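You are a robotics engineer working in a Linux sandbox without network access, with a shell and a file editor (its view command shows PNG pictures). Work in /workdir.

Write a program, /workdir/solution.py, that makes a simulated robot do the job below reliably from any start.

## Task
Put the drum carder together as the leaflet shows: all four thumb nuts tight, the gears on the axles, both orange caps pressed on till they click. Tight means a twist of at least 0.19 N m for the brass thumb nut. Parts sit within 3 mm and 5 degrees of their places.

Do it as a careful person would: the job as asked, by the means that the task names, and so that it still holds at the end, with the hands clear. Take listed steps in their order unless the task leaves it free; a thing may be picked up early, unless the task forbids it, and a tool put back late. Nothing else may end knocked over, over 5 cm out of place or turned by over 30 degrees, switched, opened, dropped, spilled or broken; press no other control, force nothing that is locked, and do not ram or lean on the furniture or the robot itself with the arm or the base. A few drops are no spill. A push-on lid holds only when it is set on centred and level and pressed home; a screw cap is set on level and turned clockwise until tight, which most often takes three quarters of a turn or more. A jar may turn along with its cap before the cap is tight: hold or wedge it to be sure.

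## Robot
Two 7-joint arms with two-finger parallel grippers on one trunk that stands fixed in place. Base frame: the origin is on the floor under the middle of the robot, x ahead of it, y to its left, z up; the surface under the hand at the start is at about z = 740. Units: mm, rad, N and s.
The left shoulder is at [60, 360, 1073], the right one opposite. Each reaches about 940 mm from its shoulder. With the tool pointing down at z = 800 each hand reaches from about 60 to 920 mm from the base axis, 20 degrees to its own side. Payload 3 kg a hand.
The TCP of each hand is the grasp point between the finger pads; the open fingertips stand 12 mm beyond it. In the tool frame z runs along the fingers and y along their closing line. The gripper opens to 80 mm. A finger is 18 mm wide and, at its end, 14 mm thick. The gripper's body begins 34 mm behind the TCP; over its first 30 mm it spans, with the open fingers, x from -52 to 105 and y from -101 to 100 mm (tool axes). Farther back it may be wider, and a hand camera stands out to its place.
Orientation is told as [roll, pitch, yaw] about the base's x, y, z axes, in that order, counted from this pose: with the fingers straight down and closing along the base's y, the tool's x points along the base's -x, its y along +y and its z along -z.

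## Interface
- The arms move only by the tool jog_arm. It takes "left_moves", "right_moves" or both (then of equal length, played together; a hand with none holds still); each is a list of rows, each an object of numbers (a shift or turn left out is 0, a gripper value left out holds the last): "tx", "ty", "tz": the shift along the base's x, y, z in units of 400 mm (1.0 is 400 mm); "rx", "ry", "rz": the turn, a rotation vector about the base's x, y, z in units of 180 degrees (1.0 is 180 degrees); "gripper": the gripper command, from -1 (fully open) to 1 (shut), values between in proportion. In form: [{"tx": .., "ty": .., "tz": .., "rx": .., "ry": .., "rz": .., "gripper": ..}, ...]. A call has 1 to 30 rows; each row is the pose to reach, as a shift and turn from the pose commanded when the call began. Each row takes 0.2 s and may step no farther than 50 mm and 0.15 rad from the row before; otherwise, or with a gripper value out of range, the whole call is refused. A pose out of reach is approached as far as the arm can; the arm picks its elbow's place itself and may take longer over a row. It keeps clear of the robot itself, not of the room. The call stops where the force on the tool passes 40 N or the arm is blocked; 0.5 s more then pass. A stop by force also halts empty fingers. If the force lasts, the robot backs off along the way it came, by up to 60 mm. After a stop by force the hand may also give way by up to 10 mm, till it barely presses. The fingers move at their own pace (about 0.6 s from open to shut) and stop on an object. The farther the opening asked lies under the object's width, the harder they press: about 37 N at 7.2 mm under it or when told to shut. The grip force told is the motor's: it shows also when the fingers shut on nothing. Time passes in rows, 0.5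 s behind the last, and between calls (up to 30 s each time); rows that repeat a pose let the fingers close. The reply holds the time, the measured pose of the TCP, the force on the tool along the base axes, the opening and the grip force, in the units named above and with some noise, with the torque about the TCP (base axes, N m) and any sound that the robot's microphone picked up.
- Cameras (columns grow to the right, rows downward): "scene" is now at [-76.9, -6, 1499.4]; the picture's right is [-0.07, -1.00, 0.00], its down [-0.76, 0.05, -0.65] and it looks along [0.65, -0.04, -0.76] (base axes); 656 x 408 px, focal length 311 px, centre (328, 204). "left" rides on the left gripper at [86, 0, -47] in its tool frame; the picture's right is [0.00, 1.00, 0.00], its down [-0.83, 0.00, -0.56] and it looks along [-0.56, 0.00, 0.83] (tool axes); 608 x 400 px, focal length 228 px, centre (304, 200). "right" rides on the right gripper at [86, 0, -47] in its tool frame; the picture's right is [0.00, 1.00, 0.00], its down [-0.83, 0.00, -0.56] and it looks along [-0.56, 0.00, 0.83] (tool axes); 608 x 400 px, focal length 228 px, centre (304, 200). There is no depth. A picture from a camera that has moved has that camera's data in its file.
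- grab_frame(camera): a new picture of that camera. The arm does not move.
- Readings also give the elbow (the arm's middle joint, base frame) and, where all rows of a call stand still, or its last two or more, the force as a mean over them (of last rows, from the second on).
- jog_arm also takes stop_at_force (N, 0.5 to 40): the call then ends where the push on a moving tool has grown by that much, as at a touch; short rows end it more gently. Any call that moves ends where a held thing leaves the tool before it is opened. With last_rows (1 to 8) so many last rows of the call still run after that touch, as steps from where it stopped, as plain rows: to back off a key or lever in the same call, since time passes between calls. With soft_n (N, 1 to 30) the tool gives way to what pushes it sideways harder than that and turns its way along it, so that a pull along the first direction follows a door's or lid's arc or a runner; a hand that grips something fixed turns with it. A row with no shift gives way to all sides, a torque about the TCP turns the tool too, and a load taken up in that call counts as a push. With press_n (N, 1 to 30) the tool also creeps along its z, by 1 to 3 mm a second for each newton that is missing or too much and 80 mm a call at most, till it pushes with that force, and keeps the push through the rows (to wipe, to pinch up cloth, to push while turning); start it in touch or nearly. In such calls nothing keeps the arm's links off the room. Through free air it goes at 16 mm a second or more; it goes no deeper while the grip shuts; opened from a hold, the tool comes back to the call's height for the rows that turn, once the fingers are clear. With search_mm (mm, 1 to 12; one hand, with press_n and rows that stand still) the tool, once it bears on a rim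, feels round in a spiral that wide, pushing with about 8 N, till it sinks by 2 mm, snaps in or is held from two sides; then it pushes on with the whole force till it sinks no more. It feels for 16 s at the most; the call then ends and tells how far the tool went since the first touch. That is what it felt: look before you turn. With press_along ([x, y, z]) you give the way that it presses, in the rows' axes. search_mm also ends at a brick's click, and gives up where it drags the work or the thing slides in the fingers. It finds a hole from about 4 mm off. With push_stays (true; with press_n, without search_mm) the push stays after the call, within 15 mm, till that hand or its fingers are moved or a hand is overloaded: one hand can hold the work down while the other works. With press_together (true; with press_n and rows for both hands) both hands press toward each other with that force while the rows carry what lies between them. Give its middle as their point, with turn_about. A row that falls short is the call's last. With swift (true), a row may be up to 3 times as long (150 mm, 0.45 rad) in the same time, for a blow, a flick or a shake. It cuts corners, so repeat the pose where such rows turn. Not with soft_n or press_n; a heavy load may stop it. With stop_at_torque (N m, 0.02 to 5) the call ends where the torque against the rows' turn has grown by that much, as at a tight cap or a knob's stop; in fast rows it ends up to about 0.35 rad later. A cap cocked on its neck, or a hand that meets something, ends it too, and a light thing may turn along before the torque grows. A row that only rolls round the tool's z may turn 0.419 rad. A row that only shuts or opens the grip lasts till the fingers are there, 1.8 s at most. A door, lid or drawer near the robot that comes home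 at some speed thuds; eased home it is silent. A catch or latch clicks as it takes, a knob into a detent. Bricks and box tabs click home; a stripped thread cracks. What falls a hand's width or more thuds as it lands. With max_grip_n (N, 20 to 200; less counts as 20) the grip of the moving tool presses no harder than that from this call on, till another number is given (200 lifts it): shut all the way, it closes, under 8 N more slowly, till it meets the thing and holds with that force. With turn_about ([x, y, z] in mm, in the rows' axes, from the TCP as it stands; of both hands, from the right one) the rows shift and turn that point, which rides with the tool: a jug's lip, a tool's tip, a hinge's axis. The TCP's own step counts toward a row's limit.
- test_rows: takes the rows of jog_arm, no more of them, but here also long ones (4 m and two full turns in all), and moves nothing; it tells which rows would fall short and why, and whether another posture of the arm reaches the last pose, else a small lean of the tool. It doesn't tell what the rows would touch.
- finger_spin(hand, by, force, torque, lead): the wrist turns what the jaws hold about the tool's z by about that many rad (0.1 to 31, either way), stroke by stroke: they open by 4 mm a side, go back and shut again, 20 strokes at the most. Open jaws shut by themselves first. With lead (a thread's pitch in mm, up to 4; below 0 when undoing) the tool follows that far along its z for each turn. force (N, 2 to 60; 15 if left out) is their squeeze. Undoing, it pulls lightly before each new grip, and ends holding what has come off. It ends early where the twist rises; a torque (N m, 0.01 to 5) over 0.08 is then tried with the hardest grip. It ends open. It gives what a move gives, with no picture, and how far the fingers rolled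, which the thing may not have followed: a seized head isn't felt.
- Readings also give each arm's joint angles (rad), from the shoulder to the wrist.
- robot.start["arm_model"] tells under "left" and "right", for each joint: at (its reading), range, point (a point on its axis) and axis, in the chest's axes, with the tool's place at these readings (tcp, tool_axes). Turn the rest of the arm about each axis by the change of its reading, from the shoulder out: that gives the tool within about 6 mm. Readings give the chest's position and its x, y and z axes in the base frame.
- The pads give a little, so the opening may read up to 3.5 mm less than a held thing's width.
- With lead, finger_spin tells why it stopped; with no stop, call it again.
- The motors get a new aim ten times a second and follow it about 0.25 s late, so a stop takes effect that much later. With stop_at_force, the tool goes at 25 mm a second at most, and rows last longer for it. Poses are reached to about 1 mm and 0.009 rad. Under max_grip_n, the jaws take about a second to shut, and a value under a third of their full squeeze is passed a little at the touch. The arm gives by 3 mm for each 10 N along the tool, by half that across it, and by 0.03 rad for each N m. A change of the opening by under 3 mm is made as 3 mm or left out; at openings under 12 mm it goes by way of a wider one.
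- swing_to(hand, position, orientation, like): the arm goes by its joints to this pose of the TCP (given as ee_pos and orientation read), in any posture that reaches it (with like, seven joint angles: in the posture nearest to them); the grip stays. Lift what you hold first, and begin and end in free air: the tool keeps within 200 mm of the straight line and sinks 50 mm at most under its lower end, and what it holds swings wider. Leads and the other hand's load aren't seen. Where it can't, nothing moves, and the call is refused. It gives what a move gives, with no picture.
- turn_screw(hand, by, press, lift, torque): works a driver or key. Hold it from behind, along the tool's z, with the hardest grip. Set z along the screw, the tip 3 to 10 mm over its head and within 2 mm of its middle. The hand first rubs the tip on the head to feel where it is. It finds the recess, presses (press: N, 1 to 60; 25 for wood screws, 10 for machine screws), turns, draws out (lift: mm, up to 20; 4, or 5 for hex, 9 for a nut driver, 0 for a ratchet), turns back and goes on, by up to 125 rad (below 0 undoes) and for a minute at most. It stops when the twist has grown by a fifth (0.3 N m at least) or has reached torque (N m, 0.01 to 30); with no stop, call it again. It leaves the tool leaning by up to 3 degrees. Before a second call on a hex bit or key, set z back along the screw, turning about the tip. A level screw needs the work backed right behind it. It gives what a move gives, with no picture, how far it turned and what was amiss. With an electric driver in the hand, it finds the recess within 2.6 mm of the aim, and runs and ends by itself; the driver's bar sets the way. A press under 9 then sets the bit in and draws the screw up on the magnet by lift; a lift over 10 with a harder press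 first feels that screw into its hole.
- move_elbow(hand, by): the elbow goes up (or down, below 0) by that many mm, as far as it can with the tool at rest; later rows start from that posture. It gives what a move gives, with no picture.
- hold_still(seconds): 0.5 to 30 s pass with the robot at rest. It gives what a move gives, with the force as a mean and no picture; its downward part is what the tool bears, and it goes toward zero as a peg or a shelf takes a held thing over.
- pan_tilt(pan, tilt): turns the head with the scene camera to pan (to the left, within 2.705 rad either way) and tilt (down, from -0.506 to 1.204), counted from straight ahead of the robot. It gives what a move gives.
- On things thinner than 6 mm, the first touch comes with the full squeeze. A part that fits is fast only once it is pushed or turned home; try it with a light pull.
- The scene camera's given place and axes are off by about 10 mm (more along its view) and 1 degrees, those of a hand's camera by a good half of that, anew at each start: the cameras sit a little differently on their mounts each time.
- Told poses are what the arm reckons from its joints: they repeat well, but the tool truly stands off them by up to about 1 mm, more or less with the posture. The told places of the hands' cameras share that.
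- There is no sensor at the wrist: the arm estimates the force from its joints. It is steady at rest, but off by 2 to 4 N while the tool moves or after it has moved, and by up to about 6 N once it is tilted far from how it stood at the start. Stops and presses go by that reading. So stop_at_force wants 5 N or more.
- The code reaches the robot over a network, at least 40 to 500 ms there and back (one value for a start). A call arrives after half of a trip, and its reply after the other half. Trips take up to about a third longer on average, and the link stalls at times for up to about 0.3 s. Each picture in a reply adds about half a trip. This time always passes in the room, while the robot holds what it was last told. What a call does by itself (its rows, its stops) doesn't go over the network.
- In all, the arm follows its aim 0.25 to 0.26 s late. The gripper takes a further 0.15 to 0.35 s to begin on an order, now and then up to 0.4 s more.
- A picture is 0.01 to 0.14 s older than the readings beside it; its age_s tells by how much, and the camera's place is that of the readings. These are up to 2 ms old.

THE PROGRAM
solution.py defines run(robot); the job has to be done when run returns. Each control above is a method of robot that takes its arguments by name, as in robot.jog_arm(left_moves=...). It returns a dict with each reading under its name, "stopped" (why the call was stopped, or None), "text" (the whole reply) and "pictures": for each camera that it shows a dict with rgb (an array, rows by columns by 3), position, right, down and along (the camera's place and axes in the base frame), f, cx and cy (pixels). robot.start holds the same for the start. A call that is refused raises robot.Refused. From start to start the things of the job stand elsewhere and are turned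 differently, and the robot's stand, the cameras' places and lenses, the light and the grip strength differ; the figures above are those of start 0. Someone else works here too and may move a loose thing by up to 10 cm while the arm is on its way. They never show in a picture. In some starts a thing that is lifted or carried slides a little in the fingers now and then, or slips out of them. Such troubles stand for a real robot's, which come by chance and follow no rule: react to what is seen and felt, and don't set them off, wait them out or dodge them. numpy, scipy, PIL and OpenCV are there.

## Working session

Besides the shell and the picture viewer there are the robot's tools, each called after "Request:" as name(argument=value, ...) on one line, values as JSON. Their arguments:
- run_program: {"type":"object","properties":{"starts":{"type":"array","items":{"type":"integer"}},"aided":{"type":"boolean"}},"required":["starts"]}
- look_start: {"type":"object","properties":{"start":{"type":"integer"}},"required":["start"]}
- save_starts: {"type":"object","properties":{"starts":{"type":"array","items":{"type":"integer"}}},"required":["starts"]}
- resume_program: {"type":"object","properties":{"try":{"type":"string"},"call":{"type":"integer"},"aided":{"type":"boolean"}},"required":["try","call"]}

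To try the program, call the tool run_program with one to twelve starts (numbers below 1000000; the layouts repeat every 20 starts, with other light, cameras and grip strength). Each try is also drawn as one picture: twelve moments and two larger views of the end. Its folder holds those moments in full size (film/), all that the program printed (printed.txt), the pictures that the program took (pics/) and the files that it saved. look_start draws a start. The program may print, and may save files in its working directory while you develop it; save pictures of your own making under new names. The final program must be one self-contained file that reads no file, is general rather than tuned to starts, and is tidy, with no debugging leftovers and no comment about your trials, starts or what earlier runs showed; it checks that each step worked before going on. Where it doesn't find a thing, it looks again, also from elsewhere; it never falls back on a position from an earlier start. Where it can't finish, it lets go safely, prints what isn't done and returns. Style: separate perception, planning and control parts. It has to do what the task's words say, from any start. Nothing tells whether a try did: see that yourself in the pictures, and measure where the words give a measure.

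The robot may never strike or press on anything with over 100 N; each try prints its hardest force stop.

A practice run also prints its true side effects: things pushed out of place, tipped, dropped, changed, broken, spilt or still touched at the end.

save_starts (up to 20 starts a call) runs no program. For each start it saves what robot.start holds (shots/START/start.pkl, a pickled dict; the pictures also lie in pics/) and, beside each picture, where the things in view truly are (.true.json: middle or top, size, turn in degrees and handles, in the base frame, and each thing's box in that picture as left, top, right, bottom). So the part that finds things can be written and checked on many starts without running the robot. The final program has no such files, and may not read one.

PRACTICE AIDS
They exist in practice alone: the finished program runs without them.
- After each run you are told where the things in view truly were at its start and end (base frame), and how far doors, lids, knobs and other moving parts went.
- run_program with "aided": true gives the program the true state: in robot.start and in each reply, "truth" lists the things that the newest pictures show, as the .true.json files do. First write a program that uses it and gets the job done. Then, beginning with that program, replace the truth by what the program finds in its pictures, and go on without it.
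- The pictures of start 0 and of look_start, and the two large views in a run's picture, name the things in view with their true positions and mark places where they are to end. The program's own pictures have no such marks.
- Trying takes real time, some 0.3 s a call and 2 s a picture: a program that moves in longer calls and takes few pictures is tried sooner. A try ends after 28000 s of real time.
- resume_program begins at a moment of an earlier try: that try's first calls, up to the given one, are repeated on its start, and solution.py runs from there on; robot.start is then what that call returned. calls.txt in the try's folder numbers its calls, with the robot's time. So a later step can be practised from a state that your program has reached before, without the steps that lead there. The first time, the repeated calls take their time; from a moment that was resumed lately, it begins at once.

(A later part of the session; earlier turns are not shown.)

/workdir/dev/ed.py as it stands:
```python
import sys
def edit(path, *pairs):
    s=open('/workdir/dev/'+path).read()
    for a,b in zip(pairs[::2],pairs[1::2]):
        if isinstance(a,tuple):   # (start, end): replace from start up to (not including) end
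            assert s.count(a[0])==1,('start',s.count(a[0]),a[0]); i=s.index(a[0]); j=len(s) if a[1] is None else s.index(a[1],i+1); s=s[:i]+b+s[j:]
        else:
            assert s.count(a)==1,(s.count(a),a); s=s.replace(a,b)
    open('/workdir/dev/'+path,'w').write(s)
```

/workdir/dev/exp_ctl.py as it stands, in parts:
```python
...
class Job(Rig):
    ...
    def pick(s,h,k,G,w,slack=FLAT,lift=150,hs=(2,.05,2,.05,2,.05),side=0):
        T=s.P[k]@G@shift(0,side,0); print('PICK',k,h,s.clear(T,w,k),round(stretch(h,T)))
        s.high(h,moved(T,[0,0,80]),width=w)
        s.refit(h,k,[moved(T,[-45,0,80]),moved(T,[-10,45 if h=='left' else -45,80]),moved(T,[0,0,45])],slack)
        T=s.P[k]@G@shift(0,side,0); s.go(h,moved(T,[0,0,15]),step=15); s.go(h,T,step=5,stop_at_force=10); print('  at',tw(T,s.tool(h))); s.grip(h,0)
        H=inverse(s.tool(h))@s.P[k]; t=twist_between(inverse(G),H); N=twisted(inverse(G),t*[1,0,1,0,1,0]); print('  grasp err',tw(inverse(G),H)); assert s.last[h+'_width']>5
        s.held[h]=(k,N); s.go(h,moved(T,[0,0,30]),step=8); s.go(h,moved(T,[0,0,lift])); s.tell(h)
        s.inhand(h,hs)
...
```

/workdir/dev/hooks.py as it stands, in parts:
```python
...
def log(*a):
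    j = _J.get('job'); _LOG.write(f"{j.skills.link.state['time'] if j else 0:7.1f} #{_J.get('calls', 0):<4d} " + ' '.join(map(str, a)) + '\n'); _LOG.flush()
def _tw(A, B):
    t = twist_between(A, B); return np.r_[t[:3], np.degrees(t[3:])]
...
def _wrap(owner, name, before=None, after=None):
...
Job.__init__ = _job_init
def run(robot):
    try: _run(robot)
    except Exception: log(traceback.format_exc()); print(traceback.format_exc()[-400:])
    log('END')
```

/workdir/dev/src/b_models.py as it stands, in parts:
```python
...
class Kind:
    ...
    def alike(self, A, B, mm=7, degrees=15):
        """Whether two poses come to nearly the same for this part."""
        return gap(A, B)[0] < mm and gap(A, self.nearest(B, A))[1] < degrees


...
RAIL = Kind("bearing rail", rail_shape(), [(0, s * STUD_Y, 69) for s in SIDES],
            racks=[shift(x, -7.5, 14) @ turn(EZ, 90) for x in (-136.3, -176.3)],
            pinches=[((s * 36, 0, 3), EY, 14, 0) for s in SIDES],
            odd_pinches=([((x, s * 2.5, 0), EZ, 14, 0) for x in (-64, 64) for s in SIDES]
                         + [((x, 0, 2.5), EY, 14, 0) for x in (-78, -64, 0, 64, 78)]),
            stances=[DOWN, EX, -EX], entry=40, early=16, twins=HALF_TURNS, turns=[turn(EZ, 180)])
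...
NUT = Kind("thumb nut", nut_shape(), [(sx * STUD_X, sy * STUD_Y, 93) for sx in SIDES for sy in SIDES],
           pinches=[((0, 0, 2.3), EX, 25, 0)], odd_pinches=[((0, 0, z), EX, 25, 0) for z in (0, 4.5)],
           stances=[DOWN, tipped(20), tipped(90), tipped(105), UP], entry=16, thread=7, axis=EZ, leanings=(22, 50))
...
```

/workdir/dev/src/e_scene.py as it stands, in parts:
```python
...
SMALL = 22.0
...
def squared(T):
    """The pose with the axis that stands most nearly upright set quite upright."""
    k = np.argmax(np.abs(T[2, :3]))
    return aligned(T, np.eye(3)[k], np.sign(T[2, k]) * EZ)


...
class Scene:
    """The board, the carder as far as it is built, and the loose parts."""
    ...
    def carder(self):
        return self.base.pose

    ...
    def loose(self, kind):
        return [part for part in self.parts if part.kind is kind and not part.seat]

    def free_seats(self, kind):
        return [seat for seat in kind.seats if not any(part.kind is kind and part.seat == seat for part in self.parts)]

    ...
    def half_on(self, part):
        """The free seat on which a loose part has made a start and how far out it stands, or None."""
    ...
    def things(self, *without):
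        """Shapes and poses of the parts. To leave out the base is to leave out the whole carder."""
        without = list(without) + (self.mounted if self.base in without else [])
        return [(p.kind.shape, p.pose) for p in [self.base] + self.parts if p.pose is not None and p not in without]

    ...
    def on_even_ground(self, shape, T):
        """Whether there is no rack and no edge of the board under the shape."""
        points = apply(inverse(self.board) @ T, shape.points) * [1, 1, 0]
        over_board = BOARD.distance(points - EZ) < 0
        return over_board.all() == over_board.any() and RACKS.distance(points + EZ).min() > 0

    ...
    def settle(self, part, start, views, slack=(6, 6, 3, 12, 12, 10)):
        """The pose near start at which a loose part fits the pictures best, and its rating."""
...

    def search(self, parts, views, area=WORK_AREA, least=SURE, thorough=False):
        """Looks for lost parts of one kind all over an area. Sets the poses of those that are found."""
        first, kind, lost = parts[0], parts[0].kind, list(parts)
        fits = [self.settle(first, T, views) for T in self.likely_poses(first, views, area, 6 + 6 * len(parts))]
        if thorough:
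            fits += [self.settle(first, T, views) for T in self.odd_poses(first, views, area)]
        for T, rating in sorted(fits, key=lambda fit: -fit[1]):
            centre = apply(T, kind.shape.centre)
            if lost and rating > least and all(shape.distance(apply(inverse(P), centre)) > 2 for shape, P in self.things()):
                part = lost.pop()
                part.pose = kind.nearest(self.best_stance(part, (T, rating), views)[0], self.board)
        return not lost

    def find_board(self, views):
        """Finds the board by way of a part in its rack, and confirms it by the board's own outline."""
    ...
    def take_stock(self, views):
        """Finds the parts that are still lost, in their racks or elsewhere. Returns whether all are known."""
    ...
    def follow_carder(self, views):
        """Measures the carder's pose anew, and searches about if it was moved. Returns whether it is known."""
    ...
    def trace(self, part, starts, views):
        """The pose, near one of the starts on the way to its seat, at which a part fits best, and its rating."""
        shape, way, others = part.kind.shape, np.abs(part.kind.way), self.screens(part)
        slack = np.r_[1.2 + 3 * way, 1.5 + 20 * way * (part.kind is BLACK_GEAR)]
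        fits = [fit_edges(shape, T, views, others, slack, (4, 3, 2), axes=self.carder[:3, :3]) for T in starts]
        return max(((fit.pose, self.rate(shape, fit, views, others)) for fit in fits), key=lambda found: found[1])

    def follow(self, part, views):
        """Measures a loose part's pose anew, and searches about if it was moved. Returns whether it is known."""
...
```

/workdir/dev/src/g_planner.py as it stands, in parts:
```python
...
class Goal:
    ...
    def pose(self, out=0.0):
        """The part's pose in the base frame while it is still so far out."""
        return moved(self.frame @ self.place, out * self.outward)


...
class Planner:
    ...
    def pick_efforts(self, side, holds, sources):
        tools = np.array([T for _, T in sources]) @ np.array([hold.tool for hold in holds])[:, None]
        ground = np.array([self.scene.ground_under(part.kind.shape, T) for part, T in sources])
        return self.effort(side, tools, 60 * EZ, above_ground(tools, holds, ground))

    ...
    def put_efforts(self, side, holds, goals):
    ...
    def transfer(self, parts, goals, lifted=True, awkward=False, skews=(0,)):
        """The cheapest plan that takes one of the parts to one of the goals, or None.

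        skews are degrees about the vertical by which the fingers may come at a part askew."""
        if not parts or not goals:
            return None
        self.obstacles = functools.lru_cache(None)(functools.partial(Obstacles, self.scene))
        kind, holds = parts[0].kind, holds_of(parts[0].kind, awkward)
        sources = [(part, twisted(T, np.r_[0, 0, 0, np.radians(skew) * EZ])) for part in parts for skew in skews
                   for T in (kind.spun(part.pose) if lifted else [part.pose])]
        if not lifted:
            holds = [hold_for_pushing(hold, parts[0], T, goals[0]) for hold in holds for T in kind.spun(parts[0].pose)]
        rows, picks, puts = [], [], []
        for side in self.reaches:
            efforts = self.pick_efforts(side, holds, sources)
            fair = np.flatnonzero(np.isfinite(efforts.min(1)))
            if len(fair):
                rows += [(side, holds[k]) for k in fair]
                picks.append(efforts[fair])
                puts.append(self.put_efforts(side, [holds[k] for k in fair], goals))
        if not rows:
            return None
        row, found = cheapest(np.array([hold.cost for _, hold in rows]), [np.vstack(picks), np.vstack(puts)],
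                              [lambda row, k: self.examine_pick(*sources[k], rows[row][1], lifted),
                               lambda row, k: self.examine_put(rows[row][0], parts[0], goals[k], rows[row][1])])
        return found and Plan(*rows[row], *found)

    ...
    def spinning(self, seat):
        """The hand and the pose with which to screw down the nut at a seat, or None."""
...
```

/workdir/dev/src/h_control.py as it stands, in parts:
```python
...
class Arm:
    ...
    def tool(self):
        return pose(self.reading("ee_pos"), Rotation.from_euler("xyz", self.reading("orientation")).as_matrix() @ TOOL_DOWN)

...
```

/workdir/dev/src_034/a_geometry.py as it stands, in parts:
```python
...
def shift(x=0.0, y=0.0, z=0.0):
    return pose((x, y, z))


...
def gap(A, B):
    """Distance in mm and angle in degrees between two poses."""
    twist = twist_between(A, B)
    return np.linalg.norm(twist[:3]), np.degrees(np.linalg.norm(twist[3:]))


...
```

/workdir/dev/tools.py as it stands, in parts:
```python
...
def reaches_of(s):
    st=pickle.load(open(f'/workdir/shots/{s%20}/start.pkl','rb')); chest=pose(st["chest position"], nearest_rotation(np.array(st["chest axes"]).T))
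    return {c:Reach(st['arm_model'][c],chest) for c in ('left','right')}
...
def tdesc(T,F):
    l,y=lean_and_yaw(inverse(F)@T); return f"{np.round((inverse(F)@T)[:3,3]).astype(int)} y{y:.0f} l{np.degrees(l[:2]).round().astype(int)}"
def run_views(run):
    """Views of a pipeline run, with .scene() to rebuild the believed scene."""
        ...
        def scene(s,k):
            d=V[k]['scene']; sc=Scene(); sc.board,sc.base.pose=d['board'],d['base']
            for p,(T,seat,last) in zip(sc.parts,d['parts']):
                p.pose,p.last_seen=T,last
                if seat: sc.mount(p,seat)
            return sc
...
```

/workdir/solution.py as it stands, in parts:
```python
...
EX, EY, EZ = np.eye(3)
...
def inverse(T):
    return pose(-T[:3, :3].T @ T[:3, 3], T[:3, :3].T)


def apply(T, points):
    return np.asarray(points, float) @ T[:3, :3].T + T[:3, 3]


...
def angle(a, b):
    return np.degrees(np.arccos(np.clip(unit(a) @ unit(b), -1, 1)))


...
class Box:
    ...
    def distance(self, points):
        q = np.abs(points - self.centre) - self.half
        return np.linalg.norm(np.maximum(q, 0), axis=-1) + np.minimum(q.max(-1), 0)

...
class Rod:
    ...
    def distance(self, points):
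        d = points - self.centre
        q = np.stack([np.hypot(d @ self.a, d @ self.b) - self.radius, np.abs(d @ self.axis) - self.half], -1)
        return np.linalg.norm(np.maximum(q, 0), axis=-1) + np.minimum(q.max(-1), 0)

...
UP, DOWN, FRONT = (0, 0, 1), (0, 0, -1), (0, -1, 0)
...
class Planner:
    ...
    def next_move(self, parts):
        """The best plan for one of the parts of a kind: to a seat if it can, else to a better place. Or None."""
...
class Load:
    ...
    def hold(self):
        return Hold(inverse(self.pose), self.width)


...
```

```bash
cd /workdir; cat > /tmp/t5.py <<'E'
exec(open('/workdir/dev/tools.py').read())
import time
V=run_views('034_start313'); sc=V.scene(len(V)-1); pl=Planner(sc,reaches_of(13))
for seat in NUT.seats:
    t=time.process_time(); f=pl.spinning(seat); print(seat,(sc.carder@shift(*seat))[:3,3],f and (f[0],tdesc(f[1],sc.carder)),time.process_time()-t)
V=run_views('034_start319')
for ks in ([127,128],[133,134],[127,128,129]):
    sc=V.scene(ks[-1]); vs=[V[k] for k in ks]
    ps=[p for p in sc.loose(RAIL) if p.pose is not None]
    p=min(ps,key=lambda p:np.linalg.norm(p.pose[:3,3]-vs[-1].tool[:3,3])); T,r=sc.settle(p,p.pose,vs); print(ks,tdesc(p.pose,sc.board),gap(squared(p.pose),p.pose)[1],'->',gap(squared(T),T)[1],r, sc.on_even_ground(RAIL.shape,T))
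E
export OMP_NUM_THREADS=1; (timeout 300 python dev/plan_test.py 13 3 > /tmp/d1.txt 2>&1 &); python /tmp/t5.py; timeout 200 python dev/plan_test.py 1 10 | grep -E "start|NONE|nut|spin"; grep -E "start|NONE|nut|spin" /tmp/d1.txt
```

```text
(-76.0, -34.0, 93) [688.56  36.53 858.3 ] ('left', '[-76 -34 106] y0 l[0 0]') 1.891366852
(-76.0, 34.0, 93) [753.17  15.33 858.36] ('left', '[-76  34 106] y60 l[1 0]') 0.8300817710000001
(76.0, -34.0, 93) [ 641.15 -107.88  858.05] ('right', '[ 76 -34 106] y150 l[0 0]') 1.88632978
(76.0, 34.0, 93) [ 705.76 -129.09  858.11] ('right', '[ 76  34 106] y-180 l[0 0]') 1.0268075529999994
[127, 128] [ -35 -131    7] y-6 l[ -10 -180] 0.02703819935781775 -> 0.012760472495519893 0.9593906997852394 True
[133, 134] [ -35 -131    6] y-17 l[ -27 -178] 0.03256100836316813 -> 0.0038335049952797143 0.9623004740461913 True
start 1 [650.8  -25.13]
  early thumb nut    r tilt 0 pick [  66 -141   15] y-73 l[-10  -3] o34 | put [ -71 -219   15] y-50 l[-8 -6] 9.5
  early thumb nut    r tilt 0 pick [  18 -152   15] y171 l[ -2 -15] o41 | put [ -36 -191   15] y-150 l[  8 -13] 10.8
  thumb nut    r pick [ -70 -220   15] y170 l[0 0] o41 | put [-76 -34 108] y-90 l[0 0] short 0.0 bs None gc 0.0 0.3
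     spin ('left', '[-76 -34 106] y-0 l[0 0]')
  thumb nut    r pick [ -35 -190   15] y-150 l[0 0] o41 | put [ 76 -34 108] y-80 l[0 0] short 0.0 bs None gc 0.0 0.3
     spin ('left', '[ 76 -34 106] y-0 l[0 0]')
  thumb nut    r pick [ -34 -257   15] y-112 l[0 0] o41 | put [ 76  34 108] y-80 l[0 0] short 0.0 bs None gc 0.0 0.2
     spin ('right', '[ 76  34 106] y135 l[0 0]')
  thumb nut    l pick [-181 -312    8] y85 l[-10   1] o41 | put [-76  33 108] y-70 l[9 3] short 0.0 bs None gc 0.0 0.1
     spin ('left', '[-76  34 106] y-0 l[0 0]')
start 10 [600.8  -25.13]
  thumb nut    l pick [ 139 -147   15] y85 l[0 0] o41 | put [-76 -34 108] y90 l[0 0] short 0.0 bs None gc 0.0 2.6
     spin ('left', '[-76 -34 106] y-0 l[0 0]')
  thumb nut    r pick [  -8 -272   15] y-79 l[-5 -1] o41 | put [-76  33 108] y80 l[ 5 -1] short 0.0 bs None gc 0.0 2.2
     spin ('left', '[-76  34 106] y-0 l[0 0]')
  thumb nut    r pick [  -7 -246   15] y179 l[ 0 -5] o41 | put [ 76 -35 108] y-100 l[ 5 -1] short 0.0 bs None gc 0.0 0.2
     spin ('left', '[ 76 -34 106] y-0 l[0 0]')
  thumb nut    l pick [ -86 -290    8] y79 l[-15   3] o41 | put [ 76  32 108] y-100 l[15 -3] short 0.0 bs None gc 0.0 0.1
     spin ('right', '[ 76  34 106] y135 l[0 0]')
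start 13 [700.8  -25.13]
  early thumb nut    r tilt 0 pick [  73 -128   15] y-56 l[-4 -3] o41 | put [ -70 -250   15] y-70 l[-5 -2] 9.4
  thumb nut    r pick [ -70 -250   15] y110 l[0 0] o41 | put [ 76 -34 108] y-90 l[0 0] short 0.0 bs None gc 0.0 2.2
     spin ('right', '[ 76 -34 106] y150 l[0 0]')
  thumb nut    r pick [ -30 -274   15] y-108 l[0 0] o41 | put [ 76  34 108] y-90 l[0 0] short 0.0 bs None gc 0.0 2.0
     spin ('right', '[ 76  34 106] y135 l[0 0]')
  thumb nut    l pick [-230 -247   15] y93 l[-5  0] o41 | put [-76 -33 108] y80 l[-5  1] short 0.0 bs None gc 0.0 0.7
     spin ('left', '[-76 -34 106] y-0 l[0 0]')
  thumb nut    l pick [-157 -273   15] y-76 l[-10  -2] o41 | put [-76  33 108] y80 l[10 -2] short 0.0 bs None gc 0.0 0.6
     spin ('left', '[-76  34 106] y-0 l[0 0]')
start 3 [650.8   74.87]
  thumb nut    l pick [ 145 -142   15] y89 l[-5  0] o41 | put [-76 -34 108] y-70 l[5 2] short 0.0 bs None gc 0.0 0.6
     spin ('left', '[-76 -34 106] y-0 l[0 0]')
  thumb nut    r pick [ -15 -176   15] y110 l[-5 -2] o41 | put [ 76 -33 108] y80 l[-5  1] short 0.0 bs None gc 0.0 0.5
     spin ('left', '[ 76 -34 106] y-0 l[0 0]')
  thumb nut    l pick [ -48 -231   15] y68 l[-9  4] o41 | put [-76  33 108] y-70 l[9 3] short 0.0 bs None gc 0.0 0.6
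     spin ('left', '[-76  34 106] y-0 l[0 0]')
  thumb nut    l pick [-159 -271   15] y99 l[-10  -2] o41 | put [ 76  33 108] y-70 l[9 3] short 0.0 bs None gc 0.0 0.5
     spin ('left', '[ 76  34 106] y-0 l[0 0]')Traceback (most recent call last):
  File "/tmp/t5.py", line 10, in <module>
    p=min(ps,key=lambda p:np.linalg.norm(p.pose[:3,3]-vs[-1].tool[:3,3])); T,r=sc.settle(p,p.pose,vs); print(ks,tdesc(p.pose,sc.board),gap(squared(p.pose),p.pose)[1],'->',gap(squared(T),T)[1],r, sc.on_even_ground(RAIL.shape,T))
ValueError: min() iterable argument is empty
```

```bash
cd /workdir; cat >> dev/hooks.py <<'E'
_wrap(Scene, 'best_stance', after=lambda r, m, t, sc, p, found, v: (_J.update(rating=r[1]), p.kind.shape.radius < SMALL and not p.kind.alike(found[0], r[0]) and log('   STANCE', _tw(found[0], r[0]), 'r%.2f -> %.2f' % (found[1], r[1]))))
_wrap(Job, 'empty_hands', before=lambda job: any(a.load for a in job.skills.arms.values()) and log('EMPTYING HANDS'))
E
sed -i -e 's/^def run(robot):$/def run(robot):/' dev/hooks.py; cat > /tmp/t6.py <<'E'
exec(open('/workdir/dev/tools.py').read())
import time
for run in sys.argv[1:]:
    V=run_views(run); L=open(f'/workdir/runs/{run}/log.txt').read(); seen=set()
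    for m in re.finditer(r'#(\d+) +SCREW (\(.*\))',L):
        c=int(m[1]); ks=[k for k in range(len(V)) if V.data[k]['call']>c][:3]
        if m[2] in seen or len(ks)<3: continue
        seen.add(m[2]); sc=V.scene(ks[-1]); vs=[V[k] for k in ks]; ps=[p for p in sc.loose(NUT) if sc.half_on(p)]
        if not ps: print(run,c,'not half on'); continue
        p=ps[0]; o=sc.half_on(p)[1]; t=time.process_time(); sc.follow_carder(vs); r=sc.trace(p,[p.pose],vs)[1]; ok=sc.follow(p,vs)
        print(run,c,ks,'out %.1f r%.2f'%(o,r),ok,sc.half_on(p) and round(sc.half_on(p)[1],1),'cpu %.1f'%(time.process_time()-t),flush=True)
E
export OMP_NUM_THREADS=1; (python /tmp/t6.py 034_start301 034_start308 034_start311 034_start312 > /tmp/d1.txt 2>&1 &); python /tmp/t6.py 034_start314 034_start315 034_start318 034_start313; sleep 5; cat /tmp/d1.txt
```

```text
034_start314 597 [189, 190, 191] out 6.6 r0.93 True 6.9 cpu 0.6
034_start314 693 [205, 206, 207] out 6.1 r0.92 True 6.3 cpu 0.6
034_start314 789 [221, 222, 223] out 6.6 r0.90 True 6.3 cpu 0.6
034_start314 889 [237, 238, 239] out 6.9 r0.93 True 6.6 cpu 0.4
034_start315 514 [159, 160, 161] out 6.3 r0.88 True 6.2 cpu 0.4
034_start315 605 [175, 176, 177] out 6.5 r0.84 True 6.0 cpu 0.6
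034_start315 719 [199, 200, 201] out 6.6 r0.93 True 6.9 cpu 0.4
034_start315 877 [241, 242, 243] out 8.6 r0.51 True 10.4 cpu 1.5
034_start318 492 [151, 152, 153] out 6.4 r0.88 True 6.8 cpu 0.4
034_start318 676 [170, 171, 172] out 6.5 r0.92 True 6.3 cpu 0.5
034_start318 796 [186, 187, 188] out 5.7 r0.88 True 6.6 cpu 0.5
034_start318 958 [212, 213, 214] out 6.7 r0.87 True 6.8 cpu 0.6
034_start313 509 [155, 156, 157] out 5.8 r0.85 True 6.4 cpu 0.4
034_start313 607 [171, 172, 173] out 6.2 r0.91 True 6.6 cpu 0.4
034_start301 544 [172, 173, 174] out 6.1 r0.88 True 6.0 cpu 0.6
034_start301 634 [188, 189, 190] out 6.4 r0.82 True 6.6 cpu 0.6
034_start301 725 [204, 205, 206] out 6.7 r0.84 True 6.8 cpu 0.5
034_start308 490 [154, 155, 156] out 5.9 r0.91 True 6.6 cpu 0.4
034_start308 595 [175, 176, 177] out 6.4 r0.91 True 6.2 cpu 0.4
034_start308 694 [191, 192, 193] out 6.2 r0.93 True 6.0 cpu 0.4
034_start308 823 [217, 218, 219] out 5.8 r0.91 True 6.2 cpu 0.4
034_start311 465 [146, 147, 148] out 5.8 r0.85 True 6.3 cpu 0.4
034_start311 555 [162, 163, 164] out 6.2 r0.91 True 5.8 cpu 0.6
034_start311 678 not half on
034_start312 482 [149, 150, 151] out 5.6 r0.91 True 6.4 cpu 0.6
034_start312 577 [165, 166, 167] out 5.7 r0.90 True 6.1 cpu 0.6
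034_start312 660 [181, 182, 183] out 5.7 r0.88 True 6.0 cpu 0.6
034_start312 794 [209, 210, 211] out 6.7 r0.91 True 6.4 cpu 0.6
```

```bash
cd /workdir; cat > /tmp/p10.py <<'E'
import sys; sys.path.insert(0,'/workdir/dev')
from ed import edit
edit('src/e_scene.py',
'''            centre = apply(T, kind.shape.centre)
            if lost and rating > least and all(shape.distance(apply(inverse(P), centre)) > 2 for shape, P in self.things()):
''','''            if lost and rating > least and self.is_vacant(kind, T):
''',
'''    def search(self, parts''','''    def is_vacant(self, kind, T):
        """Whether nothing is in the middle of a part at this pose, unless it is the stud or the axle of a free seat."""
        astride = self.mounted and any(np.linalg.norm(np.cross(apply(inverse(self.carder), T[:3, 3]) - seat, kind.way)) < 3
                                       for seat in self.free_seats(kind))
        others = self.things(self.base) if astride else self.things()
        return all(shape.distance(apply(inverse(P) @ T, kind.shape.centre)) > 2 for shape, P in others)

    def search(self, parts''')
E
python /tmp/p10.py; export OMP_NUM_THREADS=1; python /tmp/t6.py 034_start315; cat > /tmp/t7.py <<'E'
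exec(open('/workdir/dev/tools.py').read())
import time
V=run_views('034_start315'); sc=V.scene(243); p=[p for p in sc.loose(NUT)][0]; print(sc.follow(p,V[241:244]),tdesc(p.pose,sc.carder),angle(p.pose[:3,2],EZ))
pl=Planner(sc,reaches_of(15)); t=time.process_time(); P=pl.next_move([p]); a,b=P.pick.pose@P.hold.tool,P.put.goal.pose()@P.hold.tool
print(angle(a[:3,2],DOWN),angle(b[:3,2],DOWN),angle(P.put.goal.pose()[:3,2],EZ),time.process_time()-t)
V=run_views('034_start311'); sc=Scene(); vs=V[:16]; t=time.process_time(); print(sc.find_board(vs), sc.take_stock(vs), time.process_time()-t, [(tdesc(p.pose,sc.board),round(angle(p.pose[:3,2],EZ))) for p in sc.loose(NUT)])
E
python /tmp/t7.py; sh dev/build.sh; ls -la solution.py
```

```text
034_start315 514 [159, 160, 161] out 6.3 r0.88 True 6.2 cpu 0.4
034_start315 605 [175, 176, 177] out 6.5 r0.84 True 6.0 cpu 0.5
034_start315 719 [199, 200, 201] out 6.6 r0.93 True 6.9 cpu 0.6
034_start315 877 [241, 242, 243] out 8.6 r0.51 True None cpu 5.9
True [76 31 94] y-69 l[0 0] 179.98005533723884
40.00652127226578 34.95339060191969 105.04665841225568 9.981368944
True True 56.977331316 [('[  90 -127    7] y59 l[  89 -157]', 0), ('[-210 -308    0] y61 l[  91 -155]', 0), ('[-158 -299    0] y67 l[  99 -150]', 0), ('[ -16 -194    7] y56 l[  84 -159]', 0)]
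-rw-r--r-- 1 agent agent 137682 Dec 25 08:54 solution.py
```

```bash
cd /workdir; cat > /tmp/p11.py <<'E'
import sys; sys.path.insert(0,'/workdir/dev')
from ed import edit
edit('src/g_planner.py',
('''        for side in self.reaches:
            efforts = self.pick_efforts(side, holds, sources)''','        if not rows:'),
'''        for side, first in itertools.product(self.reaches, range(0, len(holds), 48)):
            batch = holds[first:first + 48]
            efforts = self.pick_efforts(side, batch, sources)
            fair = np.flatnonzero(np.isfinite(efforts.min(1)))
            if len(fair):
                rows += [(side, batch[k]) for k in fair]
                picks.append(efforts[fair])
                puts.append(self.put_efforts(side, [batch[k] for k in fair], goals))
''')
E
python /tmp/p11.py; export OMP_NUM_THREADS=1; (/usr/bin/time -v python dev/plan_test.py 4 2>&1 | grep -E "start|NONE|nut|cap|home|Maximum res|Elapsed|Error" > /tmp/d1.txt &); sed -i '$d' /tmp/t7.py; /usr/bin/time -v python /tmp/t7.py 2>&1 | grep -E "^True|^[0-9]|Maximum res|Error"; sleep 60; cat /tmp/d1.txt; sh dev/build.sh; rm -rf dev/src_035; cp -r dev/src dev/src_035; free -m
```

```text
               total        used        free      shared  buff/cache   available
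Mem:            3984         408        3429          13         386        3576
Swap:              0           0           0
```

```bash
cd /workdir; export OMP_NUM_THREADS=1; echo 'import resource; print("maxrss",resource.getrusage(0).ru_maxrss//1024)' > /tmp/rss.py; cat dev/plan_test.py /tmp/rss.py > /tmp/pt.py; cat /tmp/rss.py >> /tmp/t7.py; (python /tmp/pt.py 4 2>&1 | grep -E "start|NONE|nut|cap|home|maxrss|Error" > /tmp/d1.txt &); python /tmp/t7.py; sleep 50; cat /tmp/d1.txt
```

```text
True [76 31 94] y-69 l[0 0] 179.98005533723884
40.00652127226578 34.95339060191969 105.04665841225568 10.873397273
maxrss 154
```

```bash
cd /workdir; sleep 15; cat /tmp/d1.txt; export OMP_NUM_THREADS=1; nohup nice -n 19 sh -c 'for a in "2 1" "7 2" "13 3"; do python dev/drop_test.py $a wall chute "small d" "large d" rail guard brush crank white cap; done' > /tmp/drops.txt 2>&1 &
```

```text
start 4 [600.8   24.87]
  early thumb nut    r tilt 44 pick [-112 -283   14] y90 l[9 0] o34 | put [ -72 -215   16] y110 l[-33 -12] 8.5
  early thumb nut    l tilt 0 pick [  99 -142   15] y-68 l[-14  -6] o41 | put [-246 -249   15] y-50 l[-11 -10] 7.6
  thumb nut    l pick [-251 -179   15] y102 l[-10  -2] o41 | put [-76  33 108] y-70 l[9 3] short 0.0 bs None gc 0.0 0.3
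  thumb nut    l pick [ -69 -219   15] y50 l[-8  6] o41 | put [ 76 -35 108] y-70 l[9 3] short 0.0 bs None gc 0.0 0.5
  thumb nut    l pick [-245 -249   15] y100 l[-10  -2] o41 | put [ 76  33 108] y-100 l[10 -2] short 0.0 bs None gc 0.0 0.2
  relay thumb nut    l tilt 50 pick [ -63 -282   15] y90 l[-5  0] o41 | put [-252 -189   14] y170 l[-10 -54] 8.4
  thumb nut    l pick [-245 -189   15] y100 l[-10  -2] o41 | put [-76 -33 108] y90 l[-10   0] short 0.0 bs None gc 0.0 0.1
     home ('left', '[-51 -59  94] y0 l[0 0]')
  axle cap     l pick [-215 -130   17] y90 l[10  0] o33 | put [-56 -91  63] y94 l[ 11 -40] short 0.0 bs -12 gc 0.0 1.5
  axle cap     l pick [-165 -131   16] y90 l[20  0] o33 | put [ 22 -92  63] y85 l[21 29] short 0.0 bs -12 gc 0.0 0.6
maxrss 128
```

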